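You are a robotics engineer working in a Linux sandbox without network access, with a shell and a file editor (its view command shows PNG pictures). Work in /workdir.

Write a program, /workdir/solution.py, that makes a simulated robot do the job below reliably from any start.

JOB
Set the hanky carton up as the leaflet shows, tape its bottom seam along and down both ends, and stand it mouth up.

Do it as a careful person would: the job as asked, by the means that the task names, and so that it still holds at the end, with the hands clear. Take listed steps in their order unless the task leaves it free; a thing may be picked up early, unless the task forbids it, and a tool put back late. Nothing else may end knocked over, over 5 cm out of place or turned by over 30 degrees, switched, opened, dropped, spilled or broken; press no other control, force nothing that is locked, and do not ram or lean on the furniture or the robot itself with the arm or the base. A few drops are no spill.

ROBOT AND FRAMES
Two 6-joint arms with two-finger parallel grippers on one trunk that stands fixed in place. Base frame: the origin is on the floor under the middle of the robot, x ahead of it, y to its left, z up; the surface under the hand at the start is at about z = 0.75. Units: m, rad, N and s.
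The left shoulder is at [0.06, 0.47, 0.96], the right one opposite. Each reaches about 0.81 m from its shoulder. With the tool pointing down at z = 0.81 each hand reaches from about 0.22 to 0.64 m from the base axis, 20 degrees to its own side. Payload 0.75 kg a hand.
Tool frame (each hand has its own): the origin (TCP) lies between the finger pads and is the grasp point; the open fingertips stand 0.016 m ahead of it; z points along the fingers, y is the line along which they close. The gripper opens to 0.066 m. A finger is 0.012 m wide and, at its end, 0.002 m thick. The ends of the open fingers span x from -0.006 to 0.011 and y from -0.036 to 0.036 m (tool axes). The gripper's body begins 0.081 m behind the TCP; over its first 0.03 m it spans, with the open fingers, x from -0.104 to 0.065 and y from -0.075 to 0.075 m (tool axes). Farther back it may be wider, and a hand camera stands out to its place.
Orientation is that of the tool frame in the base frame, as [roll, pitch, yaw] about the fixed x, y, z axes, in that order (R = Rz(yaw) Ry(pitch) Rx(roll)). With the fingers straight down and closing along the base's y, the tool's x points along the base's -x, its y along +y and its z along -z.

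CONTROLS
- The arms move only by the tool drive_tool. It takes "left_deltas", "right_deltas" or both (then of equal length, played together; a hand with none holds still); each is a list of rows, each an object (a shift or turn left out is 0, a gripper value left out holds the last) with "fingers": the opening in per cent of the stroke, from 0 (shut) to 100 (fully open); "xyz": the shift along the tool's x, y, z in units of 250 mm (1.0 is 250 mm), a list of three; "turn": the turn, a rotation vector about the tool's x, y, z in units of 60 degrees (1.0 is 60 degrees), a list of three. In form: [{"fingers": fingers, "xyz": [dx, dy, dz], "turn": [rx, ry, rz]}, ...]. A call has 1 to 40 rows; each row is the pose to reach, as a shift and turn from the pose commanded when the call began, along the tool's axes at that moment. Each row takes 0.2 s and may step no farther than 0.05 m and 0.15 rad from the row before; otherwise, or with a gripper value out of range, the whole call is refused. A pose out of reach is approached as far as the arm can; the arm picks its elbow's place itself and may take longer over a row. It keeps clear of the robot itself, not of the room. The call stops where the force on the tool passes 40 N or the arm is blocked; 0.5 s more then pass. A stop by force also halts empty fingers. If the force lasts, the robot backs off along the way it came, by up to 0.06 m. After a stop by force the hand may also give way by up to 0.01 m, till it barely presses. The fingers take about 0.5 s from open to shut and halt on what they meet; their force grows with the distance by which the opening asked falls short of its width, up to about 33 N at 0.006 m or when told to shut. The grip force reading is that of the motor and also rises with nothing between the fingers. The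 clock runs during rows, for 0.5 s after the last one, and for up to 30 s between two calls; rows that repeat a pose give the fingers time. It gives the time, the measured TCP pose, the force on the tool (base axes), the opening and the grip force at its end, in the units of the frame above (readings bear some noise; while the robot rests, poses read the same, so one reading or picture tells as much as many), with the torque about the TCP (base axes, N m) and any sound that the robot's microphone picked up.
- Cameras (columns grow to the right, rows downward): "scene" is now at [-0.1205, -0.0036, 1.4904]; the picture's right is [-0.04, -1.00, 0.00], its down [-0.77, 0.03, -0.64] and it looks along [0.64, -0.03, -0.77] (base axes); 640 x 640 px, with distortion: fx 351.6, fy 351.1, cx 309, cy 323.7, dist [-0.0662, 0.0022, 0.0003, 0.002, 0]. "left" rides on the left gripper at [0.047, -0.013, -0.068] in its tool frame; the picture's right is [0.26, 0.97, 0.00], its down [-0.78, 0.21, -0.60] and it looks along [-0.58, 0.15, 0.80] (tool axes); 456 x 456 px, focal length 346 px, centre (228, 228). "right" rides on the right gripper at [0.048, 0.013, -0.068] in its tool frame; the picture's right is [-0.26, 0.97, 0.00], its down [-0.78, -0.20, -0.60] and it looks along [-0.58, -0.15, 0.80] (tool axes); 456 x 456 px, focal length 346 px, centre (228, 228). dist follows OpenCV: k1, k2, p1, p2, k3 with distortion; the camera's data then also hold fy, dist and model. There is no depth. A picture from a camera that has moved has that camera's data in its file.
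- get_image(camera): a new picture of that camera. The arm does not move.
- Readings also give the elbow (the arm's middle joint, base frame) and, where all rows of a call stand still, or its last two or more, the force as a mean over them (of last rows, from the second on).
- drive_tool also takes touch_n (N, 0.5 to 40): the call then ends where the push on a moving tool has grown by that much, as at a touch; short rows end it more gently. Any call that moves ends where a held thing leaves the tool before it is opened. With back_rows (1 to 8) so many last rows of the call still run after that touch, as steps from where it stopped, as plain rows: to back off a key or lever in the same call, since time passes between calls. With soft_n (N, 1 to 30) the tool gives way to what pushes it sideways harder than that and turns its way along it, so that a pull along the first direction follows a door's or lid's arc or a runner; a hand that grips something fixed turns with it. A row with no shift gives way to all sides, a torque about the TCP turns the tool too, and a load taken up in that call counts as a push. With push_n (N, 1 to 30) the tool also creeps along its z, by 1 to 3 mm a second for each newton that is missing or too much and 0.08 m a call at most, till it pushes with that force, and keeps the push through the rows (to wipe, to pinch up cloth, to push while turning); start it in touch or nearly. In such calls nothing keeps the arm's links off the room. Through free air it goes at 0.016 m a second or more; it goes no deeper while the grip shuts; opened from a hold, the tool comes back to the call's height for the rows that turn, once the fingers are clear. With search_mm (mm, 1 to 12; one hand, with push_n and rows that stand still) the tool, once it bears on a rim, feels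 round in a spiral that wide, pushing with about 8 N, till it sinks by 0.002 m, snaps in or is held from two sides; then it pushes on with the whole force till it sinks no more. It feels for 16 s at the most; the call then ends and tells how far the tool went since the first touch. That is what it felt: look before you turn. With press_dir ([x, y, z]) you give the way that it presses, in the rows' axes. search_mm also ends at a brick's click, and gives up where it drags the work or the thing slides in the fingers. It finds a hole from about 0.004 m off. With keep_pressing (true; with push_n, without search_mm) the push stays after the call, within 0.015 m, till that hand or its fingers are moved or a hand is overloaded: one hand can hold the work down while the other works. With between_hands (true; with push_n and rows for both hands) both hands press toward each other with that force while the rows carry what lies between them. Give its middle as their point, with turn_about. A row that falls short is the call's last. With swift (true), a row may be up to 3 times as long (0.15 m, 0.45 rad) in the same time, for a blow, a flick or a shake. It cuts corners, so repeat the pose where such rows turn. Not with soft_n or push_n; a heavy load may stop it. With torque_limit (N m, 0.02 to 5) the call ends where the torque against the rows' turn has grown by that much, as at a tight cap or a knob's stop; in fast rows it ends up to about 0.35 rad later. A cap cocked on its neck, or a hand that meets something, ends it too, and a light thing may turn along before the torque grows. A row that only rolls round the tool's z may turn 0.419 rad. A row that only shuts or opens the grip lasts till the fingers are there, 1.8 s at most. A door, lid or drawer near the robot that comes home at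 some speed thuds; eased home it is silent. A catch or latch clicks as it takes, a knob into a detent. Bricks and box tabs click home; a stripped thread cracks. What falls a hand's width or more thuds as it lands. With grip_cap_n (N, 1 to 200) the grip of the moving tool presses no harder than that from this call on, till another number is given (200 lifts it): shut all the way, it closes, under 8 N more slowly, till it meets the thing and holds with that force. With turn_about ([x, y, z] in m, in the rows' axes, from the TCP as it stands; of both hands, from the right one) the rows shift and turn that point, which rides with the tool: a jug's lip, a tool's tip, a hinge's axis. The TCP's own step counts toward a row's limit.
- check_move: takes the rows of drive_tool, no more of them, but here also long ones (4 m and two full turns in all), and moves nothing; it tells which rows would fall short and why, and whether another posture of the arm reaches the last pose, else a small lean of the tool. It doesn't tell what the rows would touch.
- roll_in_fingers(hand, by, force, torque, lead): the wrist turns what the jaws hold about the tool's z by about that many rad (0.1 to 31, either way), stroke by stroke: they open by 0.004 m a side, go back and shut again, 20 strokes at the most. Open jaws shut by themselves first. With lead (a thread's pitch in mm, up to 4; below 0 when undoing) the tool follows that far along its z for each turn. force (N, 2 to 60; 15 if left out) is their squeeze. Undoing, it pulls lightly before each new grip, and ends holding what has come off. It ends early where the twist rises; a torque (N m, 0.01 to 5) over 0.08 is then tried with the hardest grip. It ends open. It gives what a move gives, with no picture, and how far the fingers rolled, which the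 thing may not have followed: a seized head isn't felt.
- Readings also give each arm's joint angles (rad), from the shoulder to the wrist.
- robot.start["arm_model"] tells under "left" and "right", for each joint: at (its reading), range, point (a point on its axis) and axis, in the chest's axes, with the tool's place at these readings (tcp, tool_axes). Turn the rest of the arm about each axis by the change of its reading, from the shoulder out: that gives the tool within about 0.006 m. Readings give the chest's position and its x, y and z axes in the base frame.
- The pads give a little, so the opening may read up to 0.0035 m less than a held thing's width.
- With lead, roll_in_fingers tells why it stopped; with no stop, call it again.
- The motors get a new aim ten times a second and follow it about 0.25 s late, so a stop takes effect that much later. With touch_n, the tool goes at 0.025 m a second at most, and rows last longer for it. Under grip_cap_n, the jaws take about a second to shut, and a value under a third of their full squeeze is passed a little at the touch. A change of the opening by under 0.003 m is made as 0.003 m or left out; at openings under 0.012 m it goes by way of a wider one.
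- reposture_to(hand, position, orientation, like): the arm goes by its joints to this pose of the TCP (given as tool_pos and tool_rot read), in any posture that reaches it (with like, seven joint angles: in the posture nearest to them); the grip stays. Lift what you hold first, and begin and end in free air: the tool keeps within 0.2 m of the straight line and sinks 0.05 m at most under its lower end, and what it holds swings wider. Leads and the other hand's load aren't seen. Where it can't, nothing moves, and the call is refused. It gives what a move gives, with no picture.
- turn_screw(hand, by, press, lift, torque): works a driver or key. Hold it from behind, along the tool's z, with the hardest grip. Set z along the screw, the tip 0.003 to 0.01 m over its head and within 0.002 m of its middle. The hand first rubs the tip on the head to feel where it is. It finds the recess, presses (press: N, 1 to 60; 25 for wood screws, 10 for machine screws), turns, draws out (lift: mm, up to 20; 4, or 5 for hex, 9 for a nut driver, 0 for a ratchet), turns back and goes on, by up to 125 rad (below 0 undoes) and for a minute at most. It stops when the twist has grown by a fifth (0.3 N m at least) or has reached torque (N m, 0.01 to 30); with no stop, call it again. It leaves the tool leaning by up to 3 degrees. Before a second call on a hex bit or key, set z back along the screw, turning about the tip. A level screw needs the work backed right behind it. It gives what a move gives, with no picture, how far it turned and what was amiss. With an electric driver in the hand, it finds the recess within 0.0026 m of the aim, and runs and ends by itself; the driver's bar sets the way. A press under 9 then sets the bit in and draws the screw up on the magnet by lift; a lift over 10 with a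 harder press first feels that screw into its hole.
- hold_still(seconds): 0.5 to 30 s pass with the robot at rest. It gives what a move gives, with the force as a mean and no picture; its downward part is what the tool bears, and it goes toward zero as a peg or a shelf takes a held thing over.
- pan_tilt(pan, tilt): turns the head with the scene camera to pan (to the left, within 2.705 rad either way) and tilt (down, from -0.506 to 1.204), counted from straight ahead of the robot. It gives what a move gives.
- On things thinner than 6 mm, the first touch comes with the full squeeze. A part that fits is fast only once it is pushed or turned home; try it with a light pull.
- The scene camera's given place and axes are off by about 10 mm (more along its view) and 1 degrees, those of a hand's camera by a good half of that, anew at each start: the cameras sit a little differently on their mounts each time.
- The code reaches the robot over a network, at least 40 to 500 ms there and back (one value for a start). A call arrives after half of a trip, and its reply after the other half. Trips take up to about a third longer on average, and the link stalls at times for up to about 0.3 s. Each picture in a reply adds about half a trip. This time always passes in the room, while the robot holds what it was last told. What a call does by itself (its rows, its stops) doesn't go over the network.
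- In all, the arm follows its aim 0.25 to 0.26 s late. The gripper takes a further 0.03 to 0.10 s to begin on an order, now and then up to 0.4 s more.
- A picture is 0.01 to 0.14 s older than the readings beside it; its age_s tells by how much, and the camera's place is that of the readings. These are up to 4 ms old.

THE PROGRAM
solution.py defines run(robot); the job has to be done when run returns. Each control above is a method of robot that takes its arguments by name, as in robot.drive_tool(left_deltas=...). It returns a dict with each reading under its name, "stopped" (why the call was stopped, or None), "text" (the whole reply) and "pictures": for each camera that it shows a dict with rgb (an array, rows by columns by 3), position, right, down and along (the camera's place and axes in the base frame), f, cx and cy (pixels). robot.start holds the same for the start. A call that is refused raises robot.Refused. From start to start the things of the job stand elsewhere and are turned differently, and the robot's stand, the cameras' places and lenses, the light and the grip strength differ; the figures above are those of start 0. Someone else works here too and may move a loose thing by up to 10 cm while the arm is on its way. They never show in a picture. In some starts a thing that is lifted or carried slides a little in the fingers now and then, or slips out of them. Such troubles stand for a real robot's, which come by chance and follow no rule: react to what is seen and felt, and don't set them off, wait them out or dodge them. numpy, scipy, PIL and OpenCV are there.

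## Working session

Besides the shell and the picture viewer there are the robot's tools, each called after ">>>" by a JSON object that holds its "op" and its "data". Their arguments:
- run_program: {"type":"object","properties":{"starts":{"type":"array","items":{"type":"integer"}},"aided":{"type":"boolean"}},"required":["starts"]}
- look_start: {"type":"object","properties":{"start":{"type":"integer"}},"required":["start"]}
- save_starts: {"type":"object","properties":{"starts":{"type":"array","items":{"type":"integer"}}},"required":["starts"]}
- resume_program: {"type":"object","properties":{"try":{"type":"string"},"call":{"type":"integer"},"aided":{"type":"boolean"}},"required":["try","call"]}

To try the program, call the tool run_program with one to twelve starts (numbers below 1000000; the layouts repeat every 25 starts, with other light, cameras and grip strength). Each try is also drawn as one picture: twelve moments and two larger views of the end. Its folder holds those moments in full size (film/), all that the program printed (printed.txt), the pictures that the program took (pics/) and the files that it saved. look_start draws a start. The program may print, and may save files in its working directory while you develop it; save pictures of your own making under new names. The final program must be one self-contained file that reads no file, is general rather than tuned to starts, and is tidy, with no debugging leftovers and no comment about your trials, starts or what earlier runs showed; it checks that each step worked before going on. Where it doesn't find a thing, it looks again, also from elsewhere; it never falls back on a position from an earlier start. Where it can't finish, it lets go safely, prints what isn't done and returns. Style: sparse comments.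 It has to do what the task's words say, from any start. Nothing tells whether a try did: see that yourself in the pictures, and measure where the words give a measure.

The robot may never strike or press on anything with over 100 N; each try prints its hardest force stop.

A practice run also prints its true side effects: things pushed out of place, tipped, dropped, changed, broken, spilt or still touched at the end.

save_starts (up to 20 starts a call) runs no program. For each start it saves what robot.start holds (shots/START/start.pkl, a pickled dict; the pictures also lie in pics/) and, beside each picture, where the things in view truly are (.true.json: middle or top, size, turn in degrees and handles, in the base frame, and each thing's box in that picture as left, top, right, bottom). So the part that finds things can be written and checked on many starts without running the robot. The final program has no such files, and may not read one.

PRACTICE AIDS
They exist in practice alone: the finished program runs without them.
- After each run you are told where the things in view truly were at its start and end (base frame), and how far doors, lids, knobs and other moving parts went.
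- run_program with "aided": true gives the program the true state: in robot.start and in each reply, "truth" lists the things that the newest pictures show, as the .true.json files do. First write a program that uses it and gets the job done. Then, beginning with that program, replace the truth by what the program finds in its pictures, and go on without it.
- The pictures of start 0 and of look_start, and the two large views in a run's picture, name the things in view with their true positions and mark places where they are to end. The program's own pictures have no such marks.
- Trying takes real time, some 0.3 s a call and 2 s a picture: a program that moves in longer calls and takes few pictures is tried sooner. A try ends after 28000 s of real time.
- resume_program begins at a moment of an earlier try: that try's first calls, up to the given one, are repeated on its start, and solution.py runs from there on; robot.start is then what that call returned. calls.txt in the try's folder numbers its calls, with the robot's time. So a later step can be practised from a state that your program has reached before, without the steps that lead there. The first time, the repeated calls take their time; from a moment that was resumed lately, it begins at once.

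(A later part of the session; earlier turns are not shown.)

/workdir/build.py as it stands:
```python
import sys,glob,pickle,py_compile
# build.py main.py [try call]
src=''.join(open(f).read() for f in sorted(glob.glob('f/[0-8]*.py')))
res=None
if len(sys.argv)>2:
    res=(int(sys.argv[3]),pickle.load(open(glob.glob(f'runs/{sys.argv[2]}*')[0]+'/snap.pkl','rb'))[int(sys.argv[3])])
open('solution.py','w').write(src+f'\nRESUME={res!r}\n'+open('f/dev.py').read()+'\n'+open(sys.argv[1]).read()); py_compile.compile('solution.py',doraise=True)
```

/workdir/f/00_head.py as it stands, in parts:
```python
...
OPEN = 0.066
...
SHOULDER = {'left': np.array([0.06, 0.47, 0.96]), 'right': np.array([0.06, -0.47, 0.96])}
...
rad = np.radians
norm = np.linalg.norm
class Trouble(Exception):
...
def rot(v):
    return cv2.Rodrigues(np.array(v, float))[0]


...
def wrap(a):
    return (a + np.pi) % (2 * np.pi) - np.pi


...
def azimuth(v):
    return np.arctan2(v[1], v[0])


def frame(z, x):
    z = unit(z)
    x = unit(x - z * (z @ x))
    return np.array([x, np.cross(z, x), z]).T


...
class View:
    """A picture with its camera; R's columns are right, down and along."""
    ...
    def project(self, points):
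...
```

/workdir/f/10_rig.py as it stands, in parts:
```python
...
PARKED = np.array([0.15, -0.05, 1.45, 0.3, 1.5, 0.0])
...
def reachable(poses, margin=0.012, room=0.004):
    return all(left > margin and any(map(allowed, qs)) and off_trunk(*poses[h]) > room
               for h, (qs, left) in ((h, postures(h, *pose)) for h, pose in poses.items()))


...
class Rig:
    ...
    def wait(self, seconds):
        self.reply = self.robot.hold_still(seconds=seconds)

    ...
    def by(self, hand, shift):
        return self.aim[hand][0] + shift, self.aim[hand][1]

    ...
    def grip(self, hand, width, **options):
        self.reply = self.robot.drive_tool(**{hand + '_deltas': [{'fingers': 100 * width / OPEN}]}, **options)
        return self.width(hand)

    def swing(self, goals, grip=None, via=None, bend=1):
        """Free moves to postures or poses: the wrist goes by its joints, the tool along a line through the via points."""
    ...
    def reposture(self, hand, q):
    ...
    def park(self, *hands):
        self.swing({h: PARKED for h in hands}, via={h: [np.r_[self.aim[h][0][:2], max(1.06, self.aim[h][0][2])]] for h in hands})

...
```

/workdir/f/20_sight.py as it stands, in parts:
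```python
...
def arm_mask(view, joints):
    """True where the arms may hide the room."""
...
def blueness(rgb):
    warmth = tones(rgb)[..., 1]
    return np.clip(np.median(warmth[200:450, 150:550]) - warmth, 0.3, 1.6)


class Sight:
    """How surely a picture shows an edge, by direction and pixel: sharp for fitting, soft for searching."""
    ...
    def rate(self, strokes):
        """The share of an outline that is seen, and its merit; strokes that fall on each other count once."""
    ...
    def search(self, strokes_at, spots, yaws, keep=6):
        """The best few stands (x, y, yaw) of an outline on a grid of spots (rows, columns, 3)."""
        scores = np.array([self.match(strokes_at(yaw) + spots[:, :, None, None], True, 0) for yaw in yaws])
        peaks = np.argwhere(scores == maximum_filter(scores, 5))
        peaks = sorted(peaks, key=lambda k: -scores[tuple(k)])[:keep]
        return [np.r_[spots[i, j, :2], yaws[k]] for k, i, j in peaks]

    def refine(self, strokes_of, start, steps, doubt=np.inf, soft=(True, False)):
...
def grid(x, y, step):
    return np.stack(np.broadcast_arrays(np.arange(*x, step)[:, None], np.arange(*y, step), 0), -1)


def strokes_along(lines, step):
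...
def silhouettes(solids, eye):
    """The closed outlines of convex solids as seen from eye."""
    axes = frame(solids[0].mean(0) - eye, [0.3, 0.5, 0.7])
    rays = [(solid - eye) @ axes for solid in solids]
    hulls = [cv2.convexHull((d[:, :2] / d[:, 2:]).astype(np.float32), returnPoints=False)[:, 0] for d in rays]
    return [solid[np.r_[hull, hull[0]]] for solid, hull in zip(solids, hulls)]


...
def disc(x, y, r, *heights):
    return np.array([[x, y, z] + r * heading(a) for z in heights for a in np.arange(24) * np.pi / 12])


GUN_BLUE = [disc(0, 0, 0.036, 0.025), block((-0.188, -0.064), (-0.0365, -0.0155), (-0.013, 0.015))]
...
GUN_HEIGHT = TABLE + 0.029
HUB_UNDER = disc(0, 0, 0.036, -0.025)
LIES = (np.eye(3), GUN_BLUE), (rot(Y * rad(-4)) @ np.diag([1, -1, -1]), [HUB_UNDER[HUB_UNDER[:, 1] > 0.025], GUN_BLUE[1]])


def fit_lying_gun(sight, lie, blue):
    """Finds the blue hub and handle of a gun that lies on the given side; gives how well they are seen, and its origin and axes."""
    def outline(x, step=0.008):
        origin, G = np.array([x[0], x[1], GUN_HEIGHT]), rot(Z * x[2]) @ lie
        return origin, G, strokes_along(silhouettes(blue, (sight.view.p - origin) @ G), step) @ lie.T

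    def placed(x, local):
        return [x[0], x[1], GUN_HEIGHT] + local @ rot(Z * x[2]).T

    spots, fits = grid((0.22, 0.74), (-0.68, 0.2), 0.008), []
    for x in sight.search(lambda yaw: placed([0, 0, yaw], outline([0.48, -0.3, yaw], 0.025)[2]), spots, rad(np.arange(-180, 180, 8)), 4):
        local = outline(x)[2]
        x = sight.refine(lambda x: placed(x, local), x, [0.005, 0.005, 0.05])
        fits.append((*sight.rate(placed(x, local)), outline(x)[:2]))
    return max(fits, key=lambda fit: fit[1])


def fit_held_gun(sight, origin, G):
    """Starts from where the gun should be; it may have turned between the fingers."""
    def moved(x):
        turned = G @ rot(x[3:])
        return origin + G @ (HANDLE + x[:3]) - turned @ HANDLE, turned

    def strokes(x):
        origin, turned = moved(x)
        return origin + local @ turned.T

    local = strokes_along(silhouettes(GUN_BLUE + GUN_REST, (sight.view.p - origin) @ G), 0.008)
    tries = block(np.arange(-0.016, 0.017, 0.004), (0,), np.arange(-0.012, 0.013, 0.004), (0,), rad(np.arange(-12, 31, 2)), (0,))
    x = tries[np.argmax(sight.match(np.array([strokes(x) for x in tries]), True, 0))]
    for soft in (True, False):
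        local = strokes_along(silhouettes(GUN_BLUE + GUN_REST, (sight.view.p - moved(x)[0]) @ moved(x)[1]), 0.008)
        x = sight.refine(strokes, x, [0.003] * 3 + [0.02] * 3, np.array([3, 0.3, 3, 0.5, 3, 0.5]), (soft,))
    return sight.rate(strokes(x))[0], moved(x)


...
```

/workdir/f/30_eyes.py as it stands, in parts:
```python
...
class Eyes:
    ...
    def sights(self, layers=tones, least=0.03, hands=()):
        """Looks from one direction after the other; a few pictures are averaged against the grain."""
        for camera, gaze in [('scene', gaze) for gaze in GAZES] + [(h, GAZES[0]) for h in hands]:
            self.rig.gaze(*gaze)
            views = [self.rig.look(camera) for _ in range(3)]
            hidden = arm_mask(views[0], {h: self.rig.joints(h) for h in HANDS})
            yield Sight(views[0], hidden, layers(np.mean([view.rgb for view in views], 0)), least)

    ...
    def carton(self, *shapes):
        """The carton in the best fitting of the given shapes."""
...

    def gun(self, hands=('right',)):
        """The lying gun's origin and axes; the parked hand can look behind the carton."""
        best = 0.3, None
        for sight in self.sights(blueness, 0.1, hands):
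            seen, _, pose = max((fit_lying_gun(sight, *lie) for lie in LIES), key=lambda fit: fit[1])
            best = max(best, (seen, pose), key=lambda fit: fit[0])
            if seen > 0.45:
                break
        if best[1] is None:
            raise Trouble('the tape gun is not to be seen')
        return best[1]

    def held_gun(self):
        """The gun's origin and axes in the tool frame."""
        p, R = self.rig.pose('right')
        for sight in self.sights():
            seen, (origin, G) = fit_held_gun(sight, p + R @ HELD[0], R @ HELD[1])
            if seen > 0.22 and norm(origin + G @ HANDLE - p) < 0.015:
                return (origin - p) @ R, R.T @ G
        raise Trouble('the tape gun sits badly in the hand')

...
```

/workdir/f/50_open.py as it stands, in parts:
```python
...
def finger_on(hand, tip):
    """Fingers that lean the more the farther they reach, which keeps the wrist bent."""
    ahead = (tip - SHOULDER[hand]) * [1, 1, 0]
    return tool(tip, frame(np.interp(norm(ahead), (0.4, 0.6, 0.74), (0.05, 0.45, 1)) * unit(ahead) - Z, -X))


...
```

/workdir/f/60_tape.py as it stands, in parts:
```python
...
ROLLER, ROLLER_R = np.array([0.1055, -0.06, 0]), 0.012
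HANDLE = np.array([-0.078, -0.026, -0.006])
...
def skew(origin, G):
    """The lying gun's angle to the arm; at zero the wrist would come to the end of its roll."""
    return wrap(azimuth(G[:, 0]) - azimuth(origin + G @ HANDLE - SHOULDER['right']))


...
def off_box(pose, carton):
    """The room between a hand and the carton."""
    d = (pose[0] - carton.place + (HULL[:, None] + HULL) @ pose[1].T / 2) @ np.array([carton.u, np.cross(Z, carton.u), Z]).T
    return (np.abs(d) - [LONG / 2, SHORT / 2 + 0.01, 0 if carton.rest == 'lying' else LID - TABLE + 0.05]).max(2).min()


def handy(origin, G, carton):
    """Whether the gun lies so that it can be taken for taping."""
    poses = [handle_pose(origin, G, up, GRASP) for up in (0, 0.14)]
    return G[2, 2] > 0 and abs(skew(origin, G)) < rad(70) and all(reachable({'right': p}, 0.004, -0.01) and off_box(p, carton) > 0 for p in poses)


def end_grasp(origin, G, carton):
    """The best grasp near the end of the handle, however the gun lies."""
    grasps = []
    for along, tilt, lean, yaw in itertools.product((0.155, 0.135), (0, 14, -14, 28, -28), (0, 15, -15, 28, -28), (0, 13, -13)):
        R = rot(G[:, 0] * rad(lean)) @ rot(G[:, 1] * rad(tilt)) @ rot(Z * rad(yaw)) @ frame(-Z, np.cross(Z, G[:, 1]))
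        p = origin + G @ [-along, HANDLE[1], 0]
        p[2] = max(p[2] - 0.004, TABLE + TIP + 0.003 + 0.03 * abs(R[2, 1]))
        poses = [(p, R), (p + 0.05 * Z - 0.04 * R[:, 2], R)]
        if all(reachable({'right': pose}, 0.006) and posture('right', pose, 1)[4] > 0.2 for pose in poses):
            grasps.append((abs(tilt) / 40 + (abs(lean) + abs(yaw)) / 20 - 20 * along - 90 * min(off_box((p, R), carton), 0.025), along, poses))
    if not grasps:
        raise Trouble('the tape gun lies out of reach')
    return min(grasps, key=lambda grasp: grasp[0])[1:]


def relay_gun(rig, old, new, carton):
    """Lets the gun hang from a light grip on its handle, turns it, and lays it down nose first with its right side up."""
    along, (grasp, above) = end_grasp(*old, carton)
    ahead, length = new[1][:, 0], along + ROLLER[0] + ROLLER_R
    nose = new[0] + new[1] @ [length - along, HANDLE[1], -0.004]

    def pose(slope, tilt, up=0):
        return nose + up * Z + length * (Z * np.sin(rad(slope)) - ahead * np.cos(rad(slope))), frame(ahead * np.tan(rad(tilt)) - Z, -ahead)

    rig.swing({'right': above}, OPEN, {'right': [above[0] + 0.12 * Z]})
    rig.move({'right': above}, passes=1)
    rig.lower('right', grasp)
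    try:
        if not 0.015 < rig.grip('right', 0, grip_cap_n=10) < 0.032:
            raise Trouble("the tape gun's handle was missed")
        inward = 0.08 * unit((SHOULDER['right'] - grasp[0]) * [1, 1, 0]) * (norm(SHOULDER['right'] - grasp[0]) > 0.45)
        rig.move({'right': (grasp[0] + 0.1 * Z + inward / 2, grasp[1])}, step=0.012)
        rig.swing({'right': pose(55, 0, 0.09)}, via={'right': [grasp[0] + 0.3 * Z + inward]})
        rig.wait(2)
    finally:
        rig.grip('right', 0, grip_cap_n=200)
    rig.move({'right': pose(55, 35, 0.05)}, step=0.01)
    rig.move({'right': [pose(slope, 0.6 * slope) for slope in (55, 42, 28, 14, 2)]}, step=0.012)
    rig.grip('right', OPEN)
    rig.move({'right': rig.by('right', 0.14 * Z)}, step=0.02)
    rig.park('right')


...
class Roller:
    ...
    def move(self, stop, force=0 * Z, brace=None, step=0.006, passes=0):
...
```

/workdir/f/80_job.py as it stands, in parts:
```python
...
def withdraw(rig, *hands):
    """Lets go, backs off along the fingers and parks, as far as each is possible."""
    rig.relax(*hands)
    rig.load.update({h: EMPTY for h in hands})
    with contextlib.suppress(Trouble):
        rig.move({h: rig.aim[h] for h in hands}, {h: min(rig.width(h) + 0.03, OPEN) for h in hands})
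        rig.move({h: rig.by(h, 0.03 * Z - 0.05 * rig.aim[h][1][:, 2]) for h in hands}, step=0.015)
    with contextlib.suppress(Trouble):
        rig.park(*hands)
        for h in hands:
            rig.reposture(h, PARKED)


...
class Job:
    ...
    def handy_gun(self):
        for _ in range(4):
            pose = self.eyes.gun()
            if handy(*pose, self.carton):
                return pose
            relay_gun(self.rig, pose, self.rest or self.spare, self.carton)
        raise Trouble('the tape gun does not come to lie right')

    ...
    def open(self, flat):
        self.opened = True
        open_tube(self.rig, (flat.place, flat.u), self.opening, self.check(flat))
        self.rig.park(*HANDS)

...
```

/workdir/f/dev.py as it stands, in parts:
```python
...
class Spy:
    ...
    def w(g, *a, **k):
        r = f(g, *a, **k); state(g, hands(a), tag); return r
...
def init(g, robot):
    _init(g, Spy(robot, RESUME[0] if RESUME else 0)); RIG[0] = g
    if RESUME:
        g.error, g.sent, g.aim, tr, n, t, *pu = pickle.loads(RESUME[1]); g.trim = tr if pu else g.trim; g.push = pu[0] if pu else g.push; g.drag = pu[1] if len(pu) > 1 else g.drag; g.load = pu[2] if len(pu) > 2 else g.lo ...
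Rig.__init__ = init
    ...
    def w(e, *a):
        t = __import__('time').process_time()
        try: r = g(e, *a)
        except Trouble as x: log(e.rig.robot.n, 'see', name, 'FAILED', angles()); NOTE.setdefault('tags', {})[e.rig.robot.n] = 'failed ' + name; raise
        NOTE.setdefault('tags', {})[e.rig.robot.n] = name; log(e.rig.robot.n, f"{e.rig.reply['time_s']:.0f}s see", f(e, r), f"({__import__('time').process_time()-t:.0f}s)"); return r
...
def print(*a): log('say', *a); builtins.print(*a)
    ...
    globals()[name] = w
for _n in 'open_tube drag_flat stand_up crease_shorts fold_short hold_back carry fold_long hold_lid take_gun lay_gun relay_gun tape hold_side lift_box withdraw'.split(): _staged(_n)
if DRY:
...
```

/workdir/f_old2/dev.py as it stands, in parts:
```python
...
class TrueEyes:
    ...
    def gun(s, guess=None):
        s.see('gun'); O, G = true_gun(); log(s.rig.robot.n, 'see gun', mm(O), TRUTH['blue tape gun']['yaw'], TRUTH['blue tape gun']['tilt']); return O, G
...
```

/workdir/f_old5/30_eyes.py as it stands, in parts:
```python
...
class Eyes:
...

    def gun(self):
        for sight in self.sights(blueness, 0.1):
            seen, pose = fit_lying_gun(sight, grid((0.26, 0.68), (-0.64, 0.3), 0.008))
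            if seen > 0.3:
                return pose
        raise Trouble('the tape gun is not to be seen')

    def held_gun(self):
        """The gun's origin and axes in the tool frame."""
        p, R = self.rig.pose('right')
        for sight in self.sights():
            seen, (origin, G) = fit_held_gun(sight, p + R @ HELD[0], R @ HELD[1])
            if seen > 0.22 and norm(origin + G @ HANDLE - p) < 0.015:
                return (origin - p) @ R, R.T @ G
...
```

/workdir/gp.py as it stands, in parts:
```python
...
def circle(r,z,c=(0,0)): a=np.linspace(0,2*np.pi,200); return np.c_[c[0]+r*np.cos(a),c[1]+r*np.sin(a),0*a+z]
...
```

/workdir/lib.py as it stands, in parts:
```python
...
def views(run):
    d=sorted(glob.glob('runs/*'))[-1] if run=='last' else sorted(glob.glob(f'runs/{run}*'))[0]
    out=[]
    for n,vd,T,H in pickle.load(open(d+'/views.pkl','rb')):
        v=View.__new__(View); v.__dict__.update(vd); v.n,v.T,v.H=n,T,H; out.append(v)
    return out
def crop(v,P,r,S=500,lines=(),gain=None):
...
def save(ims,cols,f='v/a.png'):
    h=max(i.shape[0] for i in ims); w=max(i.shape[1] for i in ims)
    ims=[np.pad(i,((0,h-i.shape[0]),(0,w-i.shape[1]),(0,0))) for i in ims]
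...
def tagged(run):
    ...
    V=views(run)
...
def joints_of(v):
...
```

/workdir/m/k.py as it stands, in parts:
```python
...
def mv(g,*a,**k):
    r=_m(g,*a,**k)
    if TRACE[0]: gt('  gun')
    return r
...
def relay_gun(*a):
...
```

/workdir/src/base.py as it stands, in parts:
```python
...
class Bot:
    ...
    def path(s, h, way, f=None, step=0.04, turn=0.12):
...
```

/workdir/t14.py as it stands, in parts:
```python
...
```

```bash
cd /workdir && python3 - <<'E'
s=open('f/60_tape.py').read()
s=s.replace('''    """The best grasp near the end of the handle, however the gun lies."""''','''    """The best grasp near the end of the handle, however the gun lies; None if there is none."""''')
s=s.replace('''    if not grasps:
        raise Trouble('the tape gun lies out of reach')
    return min(grasps, key=lambda grasp: grasp[0])[1:]
''','''    return min(grasps, key=lambda grasp: grasp[0])[1:] if grasps else None


def pull_gun(rig, origin, goal):
    """Fingertips pressed on the roll draw the gun toward the goal."""
    top, shift = np.r_[origin[:2], GUN_HEIGHT + 0.027], (goal - origin) * min(0.12 / norm(goal - origin), 1)
    if not reachable({'right': finger_on('right', top)}, 0.004):
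        raise Trouble('the tape gun lies out of reach')
    rig.swing({'right': finger_on('right', top + 0.06 * Z)}, 0.02, {'right': [top + 0.15 * Z + shift / 2]})
    for tip in (top, top + shift):
        rig.move({'right': finger_on('right', tip)}, step=0.008, push={'right': -6 * Z})
    rig.move({'right': rig.by('right', 0.08 * Z)}, step=0.015)
    rig.park('right')
''')
s=s.replace('''def relay_gun(rig, old, new, carton):''','''def relay_gun(rig, along, poses, origin, G):''')
s=s.replace('''    along, (grasp, above) = end_grasp(*old, carton)
    ahead, length = new[1][:, 0], along + ROLLER[0] + ROLLER_R
    nose = new[0] + new[1] @ [length - along, HANDLE[1], -0.004]
''','''    (grasp, above), ahead, length = poses, G[:, 0], along + ROLLER[0] + ROLLER_R
    nose = origin + G @ [length - along, HANDLE[1], -0.004]
''')
open('f/60_tape.py','w').write(s)
s=open('f/80_job.py').read()
s=s.replace('''        for _ in range(4):
            pose = self.eyes.gun()
            if handy(*pose, self.carton):
                return pose
            relay_gun(self.rig, pose, self.rest or self.spare, self.carton)
''','''        """Where the gun lies, after it has been laid right if it lay awkwardly."""
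        rest = self.rest or self.spare
        for _ in range(5):
            pose = self.eyes.gun()
            if handy(*pose, self.carton):
                return pose
            grasp = end_grasp(*pose, self.carton)
            if grasp:
                relay_gun(self.rig, *grasp, *rest)
            else:
                pull_gun(self.rig, pose[0], rest[0])
''')
open('f/80_job.py','w').write(s)
s=open('f/10_rig.py').read()
s=s.replace('''for h in hands})

    def calibrate''','''for h in hands})
        for h in hands:
            if abs(self.pose(h)[0][2] - self.aim[h][0][2]) > 0.0065:
                self.reposture(h, PARKED)

    def calibrate''')
open('f/10_rig.py','w').write(s)
s=open('f/dev.py').read(); s=s.replace("lay_gun relay_gun","lay_gun relay_gun pull_gun"); open('f/dev.py','w').write(s)
E
grep -h " sw .*\[43[0-9] -\?35[0-9] 11[23]" runs/092*/log.txt | grep -v "p0.0" | grep -o "11[0-9][0-9]\] e\[[-0-9 ]*\]" | awk '{print $NF}' | sort | uniq -c | sort -k2n | tr '\n' ' '; sed -n '/^def end_grasp/,/^def lean_on/p' f/60_tape.py | wc -l; sed -i 's/^FRACS=.*/FRACS=(1.0,0.45,0.75,0.3,0.85,0.55,0)/; s/if TRACE\[0\]: gt/if TRACE[0] and 0: gt/' m/k.py;  python3 build.py m/k.py 092_start124 197
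```

```text
      7 -2]      26 -1]       8 -0]      13 0]       9 1]      19 2]      19 3]       6 4]       1 13]       1 15] 53
```

>>> {"op": "resume_program", "data": {"try": "092_start124", "call": 197, "aided": true}}

```text
start 124: the program ran to its end; ended at 655 s after 84 calls; force stops 0; side effects: none; picture: runs/094_start124/film.png
truly, at the start (base frame, m): hanky carton middle [0.358, -0.075, 0.751], turned -72.0 degrees; blue tape gun middle [0.418, -0.407, 0.779], turned -9.0 degrees; hanky carton left wall middle [0.347, -0.041, 0.757], turned to 2.0 degrees (shut 90.0, open 0.0); hanky carton left top flap middle [0.43, -0.015, 0.757], turned to 0.0 degrees (shut 90.0, open 0.0); hanky carton back wall middle [0.4, -0.208, 0.76], turned to 178.0 degrees (shut 90.0, open 0.0); hanky carton left bottom flap middle [0.265, -0.067, 0.757], turned to 0.0 degrees (shut 90.0, open 0.0); hanky carton front top flap middle [0.444, -0.047, 0.751], turned to 0.0 degrees (shut 90.0, open 0.0); hanky carton back bottom flap middle [0.314, -0.235, 0.76], turned to 0.0 degrees (shut 90.0, open 0.0); hanky carton back top flap middle [0.486, -0.181, 0.76], turned to 0.0 degrees (shut 90.0, open 0.0); hanky carton front bottom flap middle [0.272, -0.102, 0.751], turned to 0.0 degrees (shut 90.0, open 0.0); carton leaflet middle [0.711, -0.004, 0.883], turned -85.0 degrees; marker pen middle [0.555, 0.325, 0.759], turned 7.0 degrees; flat cup carton first short base flap middle [0.764, -0.421, 0.786], turned to 0.1 degrees (shut 90.0, open 0.0); used tissue carton first short base flap middle [0.792, -0.407, 0.818], turned to -8.8 degrees (shut 90.0, open 0.0); flat cup carton second long base flap middle [0.764, -0.456, 0.783], turned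 to 0.0 degrees (shut 90.0, open 0.0); flat tea carton first short base flap middle [0.768, -0.423, 0.774], turned to 0.1 degrees (shut 90.0, open 0.0)
truly, at the end (base frame, m): hanky carton middle [0.331, -0.151, 0.875], turned -44.0 degrees; hanky carton right bottom flap middle [0.433, -0.15, 0.926], turned to 91.7 degrees (shut 90.0, open 0.0); hanky carton front bottom flap middle [0.349, -0.132, 0.953], turned to 49.7 degrees (shut 90.0, open 0.0); hanky carton right wall middle [0.458, -0.175, 0.875], turned to 89.0 degrees (shut 90.0, open 0.0); hanky carton back bottom flap middle [0.414, -0.068, 0.955], turned to 45.5 degrees (shut 90.0, open 0.0); blue tape gun middle [0.587, -0.306, 0.807], turned 157.0 degrees; new tape roll middle [0.555, 0.415, 0.774], turned -90.0 degrees; hanky carton left bottom flap middle [0.33, -0.051, 0.926], turned to 91.3 degrees (shut 90.0, open 0.0); hanky carton right top flap middle [0.458, -0.175, 0.788], turned to 0.0 degrees (shut 90.0, open 0.0); marker pen middle [0.555, 0.325, 0.759], turned 7.0 degrees; hanky carton back wall middle [0.432, -0.05, 0.875], turned to 91.0 degrees (shut 90.0, open 0.0); hanky carton front top flap middle [0.331, -0.151, 0.785], turned to 1.4 degrees (shut 90.0, open 0.0); hanky carton left wall middle [0.305, -0.026, 0.875], turned to 89.0 degrees (shut 90.0, open 0.0)
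truly, parts that move: hanky carton left wall turns from 90 (shut) to 0 (open) degrees: 2 at the start, 2 to 89 on the way, 89 at the end; hanky carton left top flap turns from 90 (shut) to 0 (open) degrees: 0 at the start, 0 to 0 on the way, 0 at the end; hanky carton back wall turns from 90 (shut) to 0 (open) degrees: 178 at the start, 91 to 178 on the way, 91 at the end; hanky carton left bottom flap turns from 90 (shut) to 0 (open) degrees: 0 at the start, 0 to 91.3 on the way, 91.3 at the end; hanky carton front top flap turns from 90 (shut) to 0 (open) degrees: 0 at the start, 0 to 1.4 on the way, 1.4 at the end; hanky carton back bottom flap turns from 90 (shut) to 0 (open) degrees: 0 at the start, 0 to 45.5 on the way, 45.5 at the end; hanky carton back top flap turns from 90 (shut) to 0 (open) degrees: 0 at the start, 0 to 1.7 on the way, 1.7 at the end; hanky carton front bottom flap turns from 90 (shut) to 0 (open) degrees: 0 at the start, 0 to 49.7 on the way, 49.7 at the end
```

```bash
cd /workdir && cut -c1-135 runs/094_start124/log.txt | sed 's/ W=89.*//' | grep  "say\|see\|--\|!!" | head -40; python3 -c "
from lib import *
V=[v for v in views('094') if v.name=='scene']; v=V[-1]; ims=[crop(v,[0.55,-0.35,0.78],110,456)]
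ims+=[v.rgb for v in views('094') if v.name=='right'][-1:]; save(ims,2)"
```

```text
201 430s see bottom up [384 -99] -44 W89 [48 93 48 90] q0.54/419 d[4 1] 1
204 430s see gun [459 -399] -9 d[5 4] -9.0/0 (8s)
208 450s see gun [459 -401] -9 d[5 2] -9.0/0 (8s)
-- take_gun
  !! 215 drive_tool heard: thud
-- withdraw
say landed [587 -306 807] 157.0 90 [674 -344 808]
236 see gun FAILED
say trouble the tape gun is not to be seen
-- withdraw
256 see gun FAILED
say trouble the tape gun is not to be seen
-- withdraw
276 see gun FAILED
say trouble the tape gun is not to be seen
-- withdraw
```

View /workdir/v/a.png

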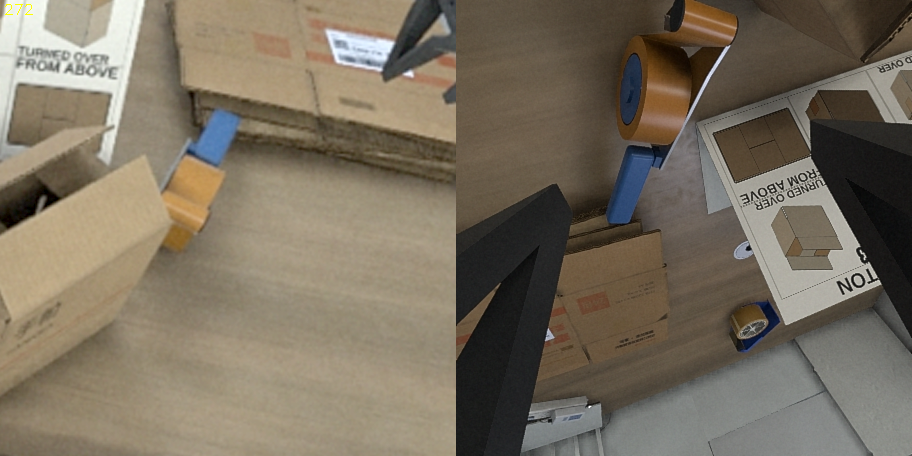

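```bash
cd /workdir && cat > t16.py <<'E'
from t14 import *
import lib
def test2(V,v,wipe=False):
    S=[w for w in V if w.name==v.name and v.n-3<w.n<=v.n]; im=np.mean([w.rgb for w in S],0)
    hid=arm_mask(v,joints_of(v)); t=v.T['blue tape gun']
    if wipe: 
        uv=v.project(np.array(t['centre'])); cv2.circle(hid,(int(uv[0]),int(uv[1])),60 if v.name=='scene' else 170,1,-1)
    s=Sight(v,hid,blueness(im),0.1); out=f'{v.n} {v.name[0]} {wipe} '
    for lie in LIES:
        seen,merit,(p,H)=fit_lying_gun(s,*lie); out+=f'| {seen:.2f}/{merit:.0f} dh{((p+H@[-0.1287,-0.026,0]-t["handles"][0])[:2]*1000).round()} {np.degrees(wrap(azimuth(H[:,0])-rad(t["yaw"]))):.0f} '
    print(out,flush=True)
V=tagged('094'); D={v.n:v for v in V}
for n in (223,227,231,236):
    v=D.get(n) or D[n+1]; test2(V,v)
test2(V,D[223],True); test2(V,D[236],True)
V=tagged('093'); D={v.n:v for v in V}
print([(v.n,v.name[0]) for v in V if 305<v.n<=321])
for n in (308,321): test2(V,D[n])
E
python3 t16.py
```

```text
223 s False | 0.20/12 dh[-167. -348.] -154 | 0.19/10 dh[-175. -359.] 20 
227 s False | 0.21/12 dh[ -65. -355.] -158 | 0.18/7 dh[40. -8.] -10 
231 s False | 0.17/7 dh[ 51. -13.] -10 | 0.15/4 dh[-450.  330.] -65 
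236 r False | 0.14/-1 dh[17.  7.] -9 | 0.16/6 dh[-17.  39.] 164 
223 s True | 0.20/12 dh[-167. -348.] -154 | 0.19/10 dh[-175. -359.] 20 
236 r True | 0.00/-17 dh[-162.  258.] 35 | 0.00/-18 dh[-157.  267.] 38 
[(306, 's'), (307, 's'), (308, 's'), (309, 's'), (311, 's'), (312, 's'), (313, 's'), (315, 's'), (316, 's'), (317, 's'), (319, 'r'), (320, 'r'), (321, 'r')]
308 s False | 0.20/14 dh[-242. -305.] 169 | 0.39/32 dh[ 54. -14.] -5 
321 r False | 0.17/8 dh[-163.   20.] 178 | 0.19/12 dh[-156.   20.] 179 
```

```bash
cd /workdir && python3 - <<'E'
s=open('f/20_sight.py').read()
old=s[s.index("HUB_UNDER = "):s.index("def fit_held_gun")]
new='''HUB_UNDER = disc(0, 0, 0.036, -0.025)
FACE_UP = np.eye(3), GUN_HEIGHT, GUN_BLUE
FACE_DOWN = rot(Y * rad(-4)) @ np.diag([1, -1, -1]), GUN_HEIGHT, [HUB_UNDER[HUB_UNDER[:, 1] > 0.025], GUN_BLUE[1]]
PROPPED = np.eye(3), GUN_HEIGHT + 0.026, GUN_BLUE[1:]


def fit_lying_gun(sight, lie, height, blue):
    """Finds the blue parts of a gun that lies in the given way; gives their share seen, their merit and the gun's origin and axes."""
    def outline(x, step=0.008):
        origin, G = np.array([x[0], x[1], height]), rot(Z * x[2]) @ lie
        return origin, G, strokes_along(silhouettes(blue, (sight.view.p - origin) @ G), step) @ lie.T

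    def placed(x, local):
        return [x[0], x[1], height] + local @ rot(Z * x[2]).T

    spots, fits = grid((0.22, 0.74), (-0.68, 0.2), 0.008), []
    for x in sight.search(lambda yaw: placed([0, 0, yaw], outline([0.48, -0.3, yaw], 0.025)[2]), spots, rad(np.arange(-180, 180, 8)), 4):
        local = outline(x)[2]
        x = sight.refine(lambda x: placed(x, local), x, [0.005, 0.005, 0.05])
        fits.append((*sight.rate(placed(x, local)), outline(x)[:2]))
    return max(fits, key=lambda fit: fit[1])


'''
s=s.replace(old,new); open('f/20_sight.py','w').write(s)
E
sed -i 's/for lie in LIES:/for lie in (PROPPED,):/' t16.py; python3 t16.py; python3 - <<'E'
import sys; sys.path.insert(0,'/workdir')
from lib import *
V=tagged('094'); D={v.n:v for v in V}; ims=[]
for n in (223,236):
    v=D[n]; w=View.__new__(View); w.__dict__.update(v.__dict__); b=blueness(v.rgb); w.rgb=np.dstack([(b*150).astype(np.uint8)]*3); w.rgb[arm_mask(v,joints_of(v))>0,0]=200
    ims.append(crop(w,v.T['blue tape gun']['centre'],70 if n==223 else 200,400,gain=1))
save(ims,2)
E
```

```text
223 s False | 0.27/19 dh[-176. -372.] -156 
227 s False | 0.28/18 dh[-163. -330.] -158 
231 s False | 0.19/11 dh[-466.   26.] 113 
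236 r False | 0.42/28 dh[18. -8.] -9 
223 s True | 0.27/19 dh[-176. -372.] -156 
236 r True | 0.00/-4 dh[176. 201.] 36 
[(306, 's'), (307, 's'), (308, 's'), (309, 's'), (311, 's'), (312, 's'), (313, 's'), (315, 's'), (316, 's'), (317, 's'), (319, 'r'), (320, 'r'), (321, 'r')]
308 s False | 0.44/34 dh[-2.  7.] -7 
321 r False | 0.27/21 dh[-107.   35.] -1 
```

View /workdir/v/a.png

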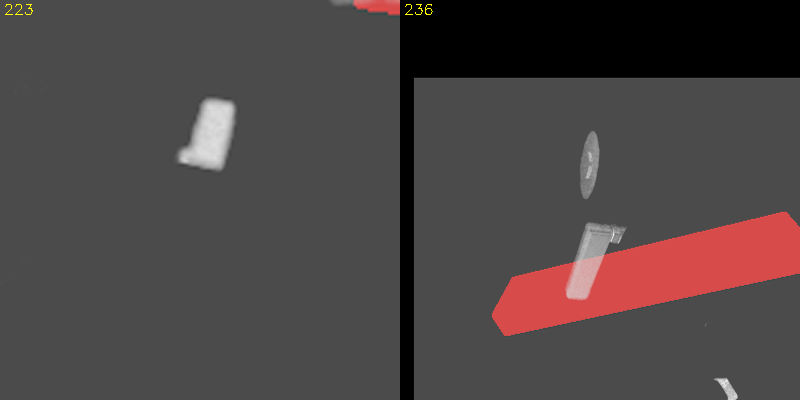

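```bash
cd /workdir && python3 - <<'E'
s=open('f/20_sight.py').read()
old=s[s.index("HUB_UNDER = "):s.index("def fit_held_gun")]
new='''GUN_SPOTS = grid((0.22, 0.8), (-0.68, 0.2), 0.008)
HUB_UNDER = disc(0, 0, 0.036, -0.025)
LIES = (np.eye(3), GUN_BLUE), (rot(Y * rad(-4)) @ np.diag([1, -1, -1]), [HUB_UNDER[HUB_UNDER[:, 1] > 0.025], GUN_BLUE[1]])


def fit_lying_gun(sight, lie, blue):
    """Finds the blue parts of a gun that lies on the given side; gives their share seen, their merit and the gun's origin and axes."""
    def outline(x, step=0.008):
        origin, G = np.array([x[0], x[1], GUN_HEIGHT]), rot(Z * x[2]) @ lie
        return origin, G, strokes_along(silhouettes(blue, (sight.view.p - origin) @ G), step) @ lie.T

    def placed(x, local):
        return [x[0], x[1], GUN_HEIGHT] + local @ rot(Z * x[2]).T

    centre, fits = GUN_SPOTS.mean((0, 1)), []
    for x in sight.search(lambda yaw: placed([0, 0, yaw], outline([*centre[:2], yaw], 0.025)[2]), GUN_SPOTS, rad(np.arange(-180, 180, 8)), 4):
        local = outline(x)[2]
        x = sight.refine(lambda x: placed(x, local), x, [0.005, 0.005, 0.05])
        fits.append((*sight.rate(placed(x, local)), outline(x)[:2]))
    return max(fits, key=lambda fit: fit[1])


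def propped_gun(view):
    """Takes the largest blue patch for the handle of a gun that stands on edge or leans; gives a raised pose, or None."""
    spots = GUN_SPOTS + (GUN_HEIGHT + 0.026) * Z
    blue = cv2.remap(blueness(view.rgb), view.project(spots).astype(np.float32), None, cv2.INTER_LINEAR) > 0.9
    patches = cv2.connectedComponents(blue.astype(np.uint8))[1]
    points = spots[blue & (patches == np.argmax(np.bincount(patches[blue], minlength=1)))]
    if len(points) > 12:
        axis = np.linalg.svd(points - points.mean(0))[2][0]
        G = frame(Z, axis * np.sign(axis @ (points.mean(0) - SHOULDER['right'])))
        return points.mean(0) + G @ [0.15, -HANDLE[1], 0], G


'''
s=s.replace(old,new); open('f/20_sight.py','w').write(s)
s=open('f/30_eyes.py').read()
old=s[s.index("    def gun(self"):s.index("    def held_gun")]
new='''    def gun(self):
        """The lying gun's origin and axes; the parked hand can look behind the carton."""
        best, rough = (0.33, None), None
        for sight in self.sights(blueness, 0.1, ['right']):
            seen, _, pose = max((fit_lying_gun(sight, *lie) for lie in LIES), key=lambda fit: fit[1])
            if seen > 0.45:
                return pose
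            best, rough = max(best, (seen, pose), key=lambda fit: fit[0]), propped_gun(sight.view) or rough
        if not (best[1] or rough):
            raise Trouble('the tape gun is not to be seen')
        return best[1] or rough

'''
s=s.replace(old,new); open('f/30_eyes.py','w').write(s)
s=open('f/60_tape.py').read()
s=s.replace('''    return G[2, 2] > 0 and abs(skew(origin, G)) < rad(70) and all(reachable({'right': p}, 0.004, -0.01) and off_box(p, carton) > 0 for p in poses)
''','''    flat = G[2, 2] > 0 and origin[2] < GUN_HEIGHT + 0.01
    return flat and abs(skew(origin, G)) < rad(70) and all(reachable({'right': p}, 0.004, -0.01) and off_box(p, carton) > 0 for p in poses)
''')
s=s.replace('''        rig.wait(2)
    finally:
        rig.grip('right', 0, grip_cap_n=200)
''','''        rig.wait(2)
    finally:
        on_edge = rig.grip('right', 0, grip_cap_n=200) > 0.0255
''')
s=s.replace('''(55, 42, 28, 14, 2)]}, step=0.012)
    rig.grip('right', OPEN)
''','''(55, 42, 28, 14, 2 + 6 * on_edge)]}, step=0.012)
    rig.move({'right': (rig.aim['right'][0], rot(ahead * rad(40) * on_edge) @ rig.aim['right'][1])})
    rig.grip('right', OPEN)
''')
open('f/60_tape.py','w').write(s)
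E
cat > t16.py <<'E'
from lib import *
for run,ns in (('094',(223,227,231,236)),('093',(308,321)),('092_start120',(36,))):
    D={v.n:v for v in tagged(run)}
    for n in ns:
        v=D[n]; r=propped_gun(v); t=v.T['blue tape gun']
        print(run,n,r and (((r[0]+r[1]@[-0.15,-0.026,0]-t['handles'][0])*1000).round(),round(np.degrees(azimuth(r[1][:,0]))),t['yaw']))
E
python3 t16.py; python3 build.py m/k.py 094_start124 220; grep -n "landed" -B3 runs/094_start124/log.txt | cut -c1-80
```

```text
094 223 (array([ 7.,  4., -3.]), -27, 157.0)
094 227 (array([ 9.,  0., -3.]), -26, 157.0)
094 231 (array([ 7.,  5., -3.]), -26, 157.0)
094 236 (array([14., -2., -3.]), -20, 157.0)
093 308 (array([1., 5., 5.]), 7, -167.0)
093 321 None
092_start120 36 (array([131., -33.,  26.]), 0, -29.0)
16-217 476s m r[593 -290 1105] e[-0 0 1] F[-2 0 -2] W=89 bB=46 fB=50 lB=91 rB=92
17-218 478s m r[574 -333 1153] e[1 -2 -1] F[1 -0 -3] W=89 bB=46 fB=50 lB=91 rB=9
18-219 481s sw r[433 -356 1131] e[-1 -2 3] F[4 0 1] w66 W=89 bB=46 fB=50 lB=91 r
19:say landed [587 -306 807] 157.0 90 [674 -344 808]
```

>>> {"op": "resume_program", "data": {"try": "094_start124", "call": 220, "aided": true}}

```text
start 124: the program ran to its end; ended at 742 s after 96 calls; force stops 0; side effects: none; picture: runs/095_start124/film.png
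truly, at the start (base frame, m): hanky carton middle [0.358, -0.075, 0.751], turned -72.0 degrees; blue tape gun middle [0.418, -0.407, 0.779], turned -9.0 degrees; hanky carton left wall middle [0.347, -0.041, 0.757], turned to 2.0 degrees (shut 90.0, open 0.0); hanky carton left top flap middle [0.43, -0.015, 0.757], turned to 0.0 degrees (shut 90.0, open 0.0); hanky carton back wall middle [0.4, -0.208, 0.76], turned to 178.0 degrees (shut 90.0, open 0.0); hanky carton left bottom flap middle [0.265, -0.067, 0.757], turned to 0.0 degrees (shut 90.0, open 0.0); hanky carton front top flap middle [0.444, -0.047, 0.751], turned to 0.0 degrees (shut 90.0, open 0.0); hanky carton back bottom flap middle [0.314, -0.235, 0.76], turned to 0.0 degrees (shut 90.0, open 0.0); hanky carton back top flap middle [0.486, -0.181, 0.76], turned to 0.0 degrees (shut 90.0, open 0.0); hanky carton front bottom flap middle [0.272, -0.102, 0.751], turned to 0.0 degrees (shut 90.0, open 0.0); carton leaflet middle [0.711, -0.004, 0.883], turned -85.0 degrees; marker pen middle [0.555, 0.325, 0.759], turned 7.0 degrees; flat cup carton first short base flap middle [0.764, -0.421, 0.786], turned to 0.1 degrees (shut 90.0, open 0.0); used tissue carton first short base flap middle [0.792, -0.407, 0.818], turned to -8.8 degrees (shut 90.0, open 0.0); flat cup carton second long base flap middle [0.764, -0.456, 0.783], turned to 0.0 degrees (shut 90.0, open 0.0); flat tea carton first short base flap middle [0.768, -0.423, 0.774], turned to 0.1 degrees (shut 90.0, open 0.0)
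truly, at the end (base frame, m): hanky carton middle [0.331, -0.151, 0.875], turned -44.0 degrees; hanky carton right bottom flap middle [0.433, -0.15, 0.926], turned to 91.7 degrees (shut 90.0, open 0.0); hanky carton front bottom flap middle [0.349, -0.132, 0.953], turned to 49.7 degrees (shut 90.0, open 0.0); hanky carton right wall middle [0.458, -0.175, 0.875], turned to 89.0 degrees (shut 90.0, open 0.0); hanky carton back bottom flap middle [0.414, -0.068, 0.955], turned to 45.5 degrees (shut 90.0, open 0.0); blue tape gun middle [0.484, -0.439, 0.799], turned -19.0 degrees; new tape roll middle [0.555, 0.415, 0.774], turned -90.0 degrees; hanky carton left bottom flap middle [0.33, -0.051, 0.926], turned to 91.3 degrees (shut 90.0, open 0.0); hanky carton right top flap middle [0.458, -0.175, 0.788], turned to 0.0 degrees (shut 90.0, open 0.0); marker pen middle [0.555, 0.325, 0.759], turned 7.0 degrees; hanky carton back wall middle [0.432, -0.05, 0.875], turned to 91.0 degrees (shut 90.0, open 0.0); hanky carton front top flap middle [0.331, -0.151, 0.785], turned to 1.4 degrees (shut 90.0, open 0.0); hanky carton left wall middle [0.305, -0.026, 0.875], turned to 89.0 degrees (shut 90.0, open 0.0)
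truly, parts that move: hanky carton left wall turns from 90 (shut) to 0 (open) degrees: 2 at the start, 2 to 89 on the way, 89 at the end; hanky carton left top flap turns from 90 (shut) to 0 (open) degrees: 0 at the start, 0 to 0 on the way, 0 at the end; hanky carton back wall turns from 90 (shut) to 0 (open) degrees: 178 at the start, 91 to 178 on the way, 91 at the end; hanky carton left bottom flap turns from 90 (shut) to 0 (open) degrees: 0 at the start, 0 to 91.3 on the way, 91.3 at the end; hanky carton front top flap turns from 90 (shut) to 0 (open) degrees: 0 at the start, 0 to 1.4 on the way, 1.4 at the end; hanky carton back bottom flap turns from 90 (shut) to 0 (open) degrees: 0 at the start, 0 to 45.5 on the way, 45.5 at the end; hanky carton back top flap turns from 90 (shut) to 0 (open) degrees: 0 at the start, 0 to 1.7 on the way, 1.7 at the end; hanky carton front bottom flap turns from 90 (shut) to 0 (open) degrees: 0 at the start, 0 to 49.7 on the way, 49.7 at the end
```

```bash
cd /workdir; cut -c1-135 runs/095_start124/log.txt | sed 's/ W=89.*//' | grep  "say\|see\|-- [rp]\|!!" | grep -v "heard: thud$" | head -60
```

```text
225 484s see bottom up [385 -99] -44 W89 [48 93 48 90] q0.54/422 d[4 1] 2
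240 537s see gun [841 -371] -19 d[290 -70] 157.0/90 (53s)
-- relay_gun
say trouble the tape gun's handle was missed
279 641s see gun [540 -432] -20 d[23 -4] -9.0/90 (43s)
-- relay_gun
say trouble the tape gun's handle was missed
305 712s see gun [364 -577] -111 FLIPPED d[-149 -136] -20.0/90 (45s)
-- relay_gun
  !! 308 drive_tool stopped in row 3 (right hand): the force on the tool changed
say trouble the tape gun's handle was missed
```

```bash
cd /workdir && cut -c1-135 runs/095_start124/log.txt | sed 's/ W=89.*//' | sed -n '3,42p'; python3 -c "
from lib import *
D={v.n:v for v in views('095')}; print([n for n in D if D[n].name=='right'])
ims=[crop(D[n],D[n].T['blue tape gun']['centre'],75,330) for n in (267,293)]+[cv2.resize(D[n].rgb,(330,330)) for n in (279,305)]; save(ims,4)"
```

```text
240 537s see gun [841 -371] -19 d[290 -70] 157.0/90 (53s)
-- relay_gun
241 554s sw r[669 -339 884] e[1 1 -2] F[0 -0 1] w66
243 556s m r[668 -339 883] e[-0 1 -3] F[4 1 1]
244 560s m r[685 -343 799] e[-1 3 -2] F[-5 -1 1]
244 560s low r[685 -343 799] e[-1 3 -2] F[-5 -1 1] w66
245 563s g r[688 -344 800] e[2 2 -1] F[-1 0 1] w34
246 564s g r[688 -344 800] e[2 2 -1] F[-1 -0 2] w34
say trouble the tape gun's handle was missed
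247 566s m r[621 -354 862] e[-1 3 -6] F[6 2 -2]
-- withdraw
248 567s m l[434 354 1122] e[0 0 -0] F[1 0 0]
249 570s m l[426 369 1198] e[1 -1 -1] F[-3 0 -4]
250 571s sw l[434 354 1131] e[0 0 3] F[5 1 2] w42
252 576s m r[621 -353 1072] e[-0 4 -8] F[-7 -3 -6]
253 582s sw r[382 -410 919] e[4 3 6] F[-5 -1 11] w34
-- lay_gun
255 585s m r[378 -413 818] e[-0 0 -0] F[0 -0 1]
256 587s m r[378 -411 776] e[-0 2 1] F[-2 -0 2]
256 587s low r[378 -411 776] e[-0 2 1] F[-2 -0 2] w34
257 588s g r[377 -411 775] e[-1 2 -0] F[0 0 1] w66
258 590s m r[379 -413 917] e[1 0 4] F[0 -1 -2]
259 596s sw r[433 -353 1128] e[-0 1 -0] F[-4 -1 -2] w66
-- withdraw
260 598s m l[433 354 1123] e[-0 -0 0] F[3 -1 3] r[434 -353 1128] e[0 0 0] F[1 0 0]
261 600s m l[424 371 1198] e[-1 0 -1] F[-4 -1 -4] r[425 -368 1204] e[1 2 -0] F[-4 0 -3]
262 601s sw l[432 355 1131] e[-2 1 3] F[4 -1 2] w66 r[433 -354 1130] e[-1 -0 2] F[4 1 1] w66
279 641s see gun [540 -432] -20 d[23 -4] -9.0/90 (43s)
-- relay_gun
280 654s sw r[386 -402 894] e[0 0 3] F[1 0 1] w66
282 656s m r[385 -401 890] e[-1 1 -1] F[-1 -1 1]
283 660s m r[387 -402 803] e[2 0 2] F[0 0 2]
283 660s low r[387 -402 803] e[2 0 2] F[0 0 2] w66
284 663s g r[386 -402 802] e[0 -0 1] F[1 -0 2] w35
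285 664s g r[386 -401 802] e[1 1 1] F[1 -1 2] w34
say trouble the tape gun's handle was missed
-- withdraw
286 665s m l[434 355 1122] e[0 0 -0] F[0 0 -1] r[386 -401 802] e[-0 0 0] F[-1 -0 -2]
287 667s m l[425 370 1199] e[-0 -1 0] F[-3 0 -4] r[388 -400 886] e[2 1 4] F[0 -0 -3]
288 670s sw l[433 353 1132] e[-0 -0 3] F[4 -0 2] w66 r[432 -354 1129] e[-1 0 1] F[-3 0 -2] w64
[238, 239, 240, 277, 278, 279, 303, 304, 305]
```

View /workdir/v/a.png

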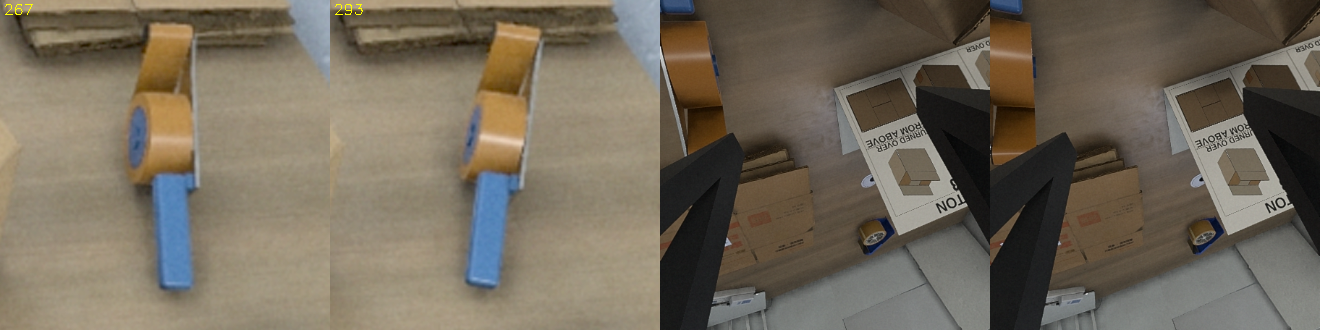

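```bash
cd /workdir && sed -i "s/grip_cap_n=10) < 0.032/grip_cap_n=10) < 0.04/; s/grip_cap_n=200) > 0.0255/grip_cap_n=200) > 0.028/" f/60_tape.py && sed -i 's/best, rough = (0.33, None), None/best, rough = (0.4, None), None/' f/30_eyes.py && sed -i "s/g.load = pu\[2\] if len(pu) > 2 else g.load;/g.load = {h: (l if l[0] else EMPTY) for h, l in pu[2].items()};/" f/dev.py && sed -i 's/^FRACS=.*/FRACS=(0.45,0.75,0.3,0.85,0.55,0.95,0)/' m/k.py && python3 build.py m/k.py 094_start124 220
```

```text
(no output)
```

>>> {"op": "resume_program", "data": {"try": "094_start124", "call": 220, "aided": true}}

```text
start 124: the program ran to its end; ended at 749 s after 87 calls; force stops 1, the hardest at 40 N; side effects: tape gun is still touched; picture: runs/096_start124/film.png
truly, at the start (base frame, m): hanky carton middle [0.358, -0.075, 0.751], turned -72.0 degrees; blue tape gun middle [0.418, -0.407, 0.779], turned -9.0 degrees; hanky carton left wall middle [0.347, -0.041, 0.757], turned to 2.0 degrees (shut 90.0, open 0.0); hanky carton left top flap middle [0.43, -0.015, 0.757], turned to 0.0 degrees (shut 90.0, open 0.0); hanky carton back wall middle [0.4, -0.208, 0.76], turned to 178.0 degrees (shut 90.0, open 0.0); hanky carton left bottom flap middle [0.265, -0.067, 0.757], turned to 0.0 degrees (shut 90.0, open 0.0); hanky carton front top flap middle [0.444, -0.047, 0.751], turned to 0.0 degrees (shut 90.0, open 0.0); hanky carton back bottom flap middle [0.314, -0.235, 0.76], turned to 0.0 degrees (shut 90.0, open 0.0); hanky carton back top flap middle [0.486, -0.181, 0.76], turned to 0.0 degrees (shut 90.0, open 0.0); hanky carton front bottom flap middle [0.272, -0.102, 0.751], turned to 0.0 degrees (shut 90.0, open 0.0); carton leaflet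 middle [0.711, -0.004, 0.883], turned -85.0 degrees; marker pen middle [0.555, 0.325, 0.759], turned 7.0 degrees; flat cup carton first short base flap middle [0.764, -0.421, 0.786], turned to 0.1 degrees (shut 90.0, open 0.0); used tissue carton first short base flap middle [0.792, -0.407, 0.818], turned to -8.8 degrees (shut 90.0, open 0.0); flat cup carton second long base flap middle [0.764, -0.456, 0.783], turned to 0.0 degrees (shut 90.0, open 0.0); flat tea carton first short base flap middle [0.768, -0.423, 0.774], turned to 0.1 degrees (shut 90.0, open 0.0)
truly, at the end (base frame, m): hanky carton middle [0.331, -0.151, 0.875], turned -44.0 degrees; hanky carton right bottom flap middle [0.433, -0.15, 0.926], turned to 91.7 degrees (shut 90.0, open 0.0); hanky carton front bottom flap middle [0.349, -0.132, 0.953], turned to 49.7 degrees (shut 90.0, open 0.0); hanky carton right wall middle [0.458, -0.175, 0.875], turned to 89.0 degrees (shut 90.0, open 0.0); hanky carton back bottom flap middle [0.414, -0.068, 0.955], turned to 45.5 degrees (shut 90.0, open 0.0); blue tape gun middle [0.294, -0.404, 0.838], turned 173.0 degrees; new tape roll middle [0.555, 0.415, 0.774], turned -90.0 degrees; hanky carton left bottom flap middle [0.33, -0.051, 0.926], turned to 91.3 degrees (shut 90.0, open 0.0); hanky carton right top flap middle [0.458, -0.175, 0.788], turned to 0.0 degrees (shut 90.0, open 0.0); marker pen middle [0.555, 0.325, 0.759], turned 7.0 degrees; hanky carton back wall middle [0.432, -0.05, 0.875], turned to 91.0 degrees (shut 90.0, open 0.0); hanky carton front top flap middle [0.331, -0.151, 0.785], turned to 1.4 degrees (shut 90.0, open 0.0); hanky carton left wall middle [0.305, -0.026, 0.875], turned to 89.0 degrees (shut 90.0, open 0.0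)
truly, parts that move: hanky carton left wall turns from 90 (shut) to 0 (open) degrees: 2 at the start, 2 to 89 on the way, 89 at the end; hanky carton left top flap turns from 90 (shut) to 0 (open) degrees: 0 at the start, 0 to 0 on the way, 0 at the end; hanky carton back wall turns from 90 (shut) to 0 (open) degrees: 178 at the start, 91 to 178 on the way, 91 at the end; hanky carton left bottom flap turns from 90 (shut) to 0 (open) degrees: 0 at the start, 0 to 91.3 on the way, 91.3 at the end; hanky carton front top flap turns from 90 (shut) to 0 (open) degrees: 0 at the start, 0 to 1.4 on the way, 1.4 at the end; hanky carton back bottom flap turns from 90 (shut) to 0 (open) degrees: 0 at the start, 0 to 45.5 on the way, 45.5 at the end; hanky carton back top flap turns from 90 (shut) to 0 (open) degrees: 0 at the start, 0 to 1.7 on the way, 1.7 at the end; hanky carton front bottom flap turns from 90 (shut) to 0 (open) degrees: 0 at the start, 0 to 49.7 on the way, 49.7 at the end
```

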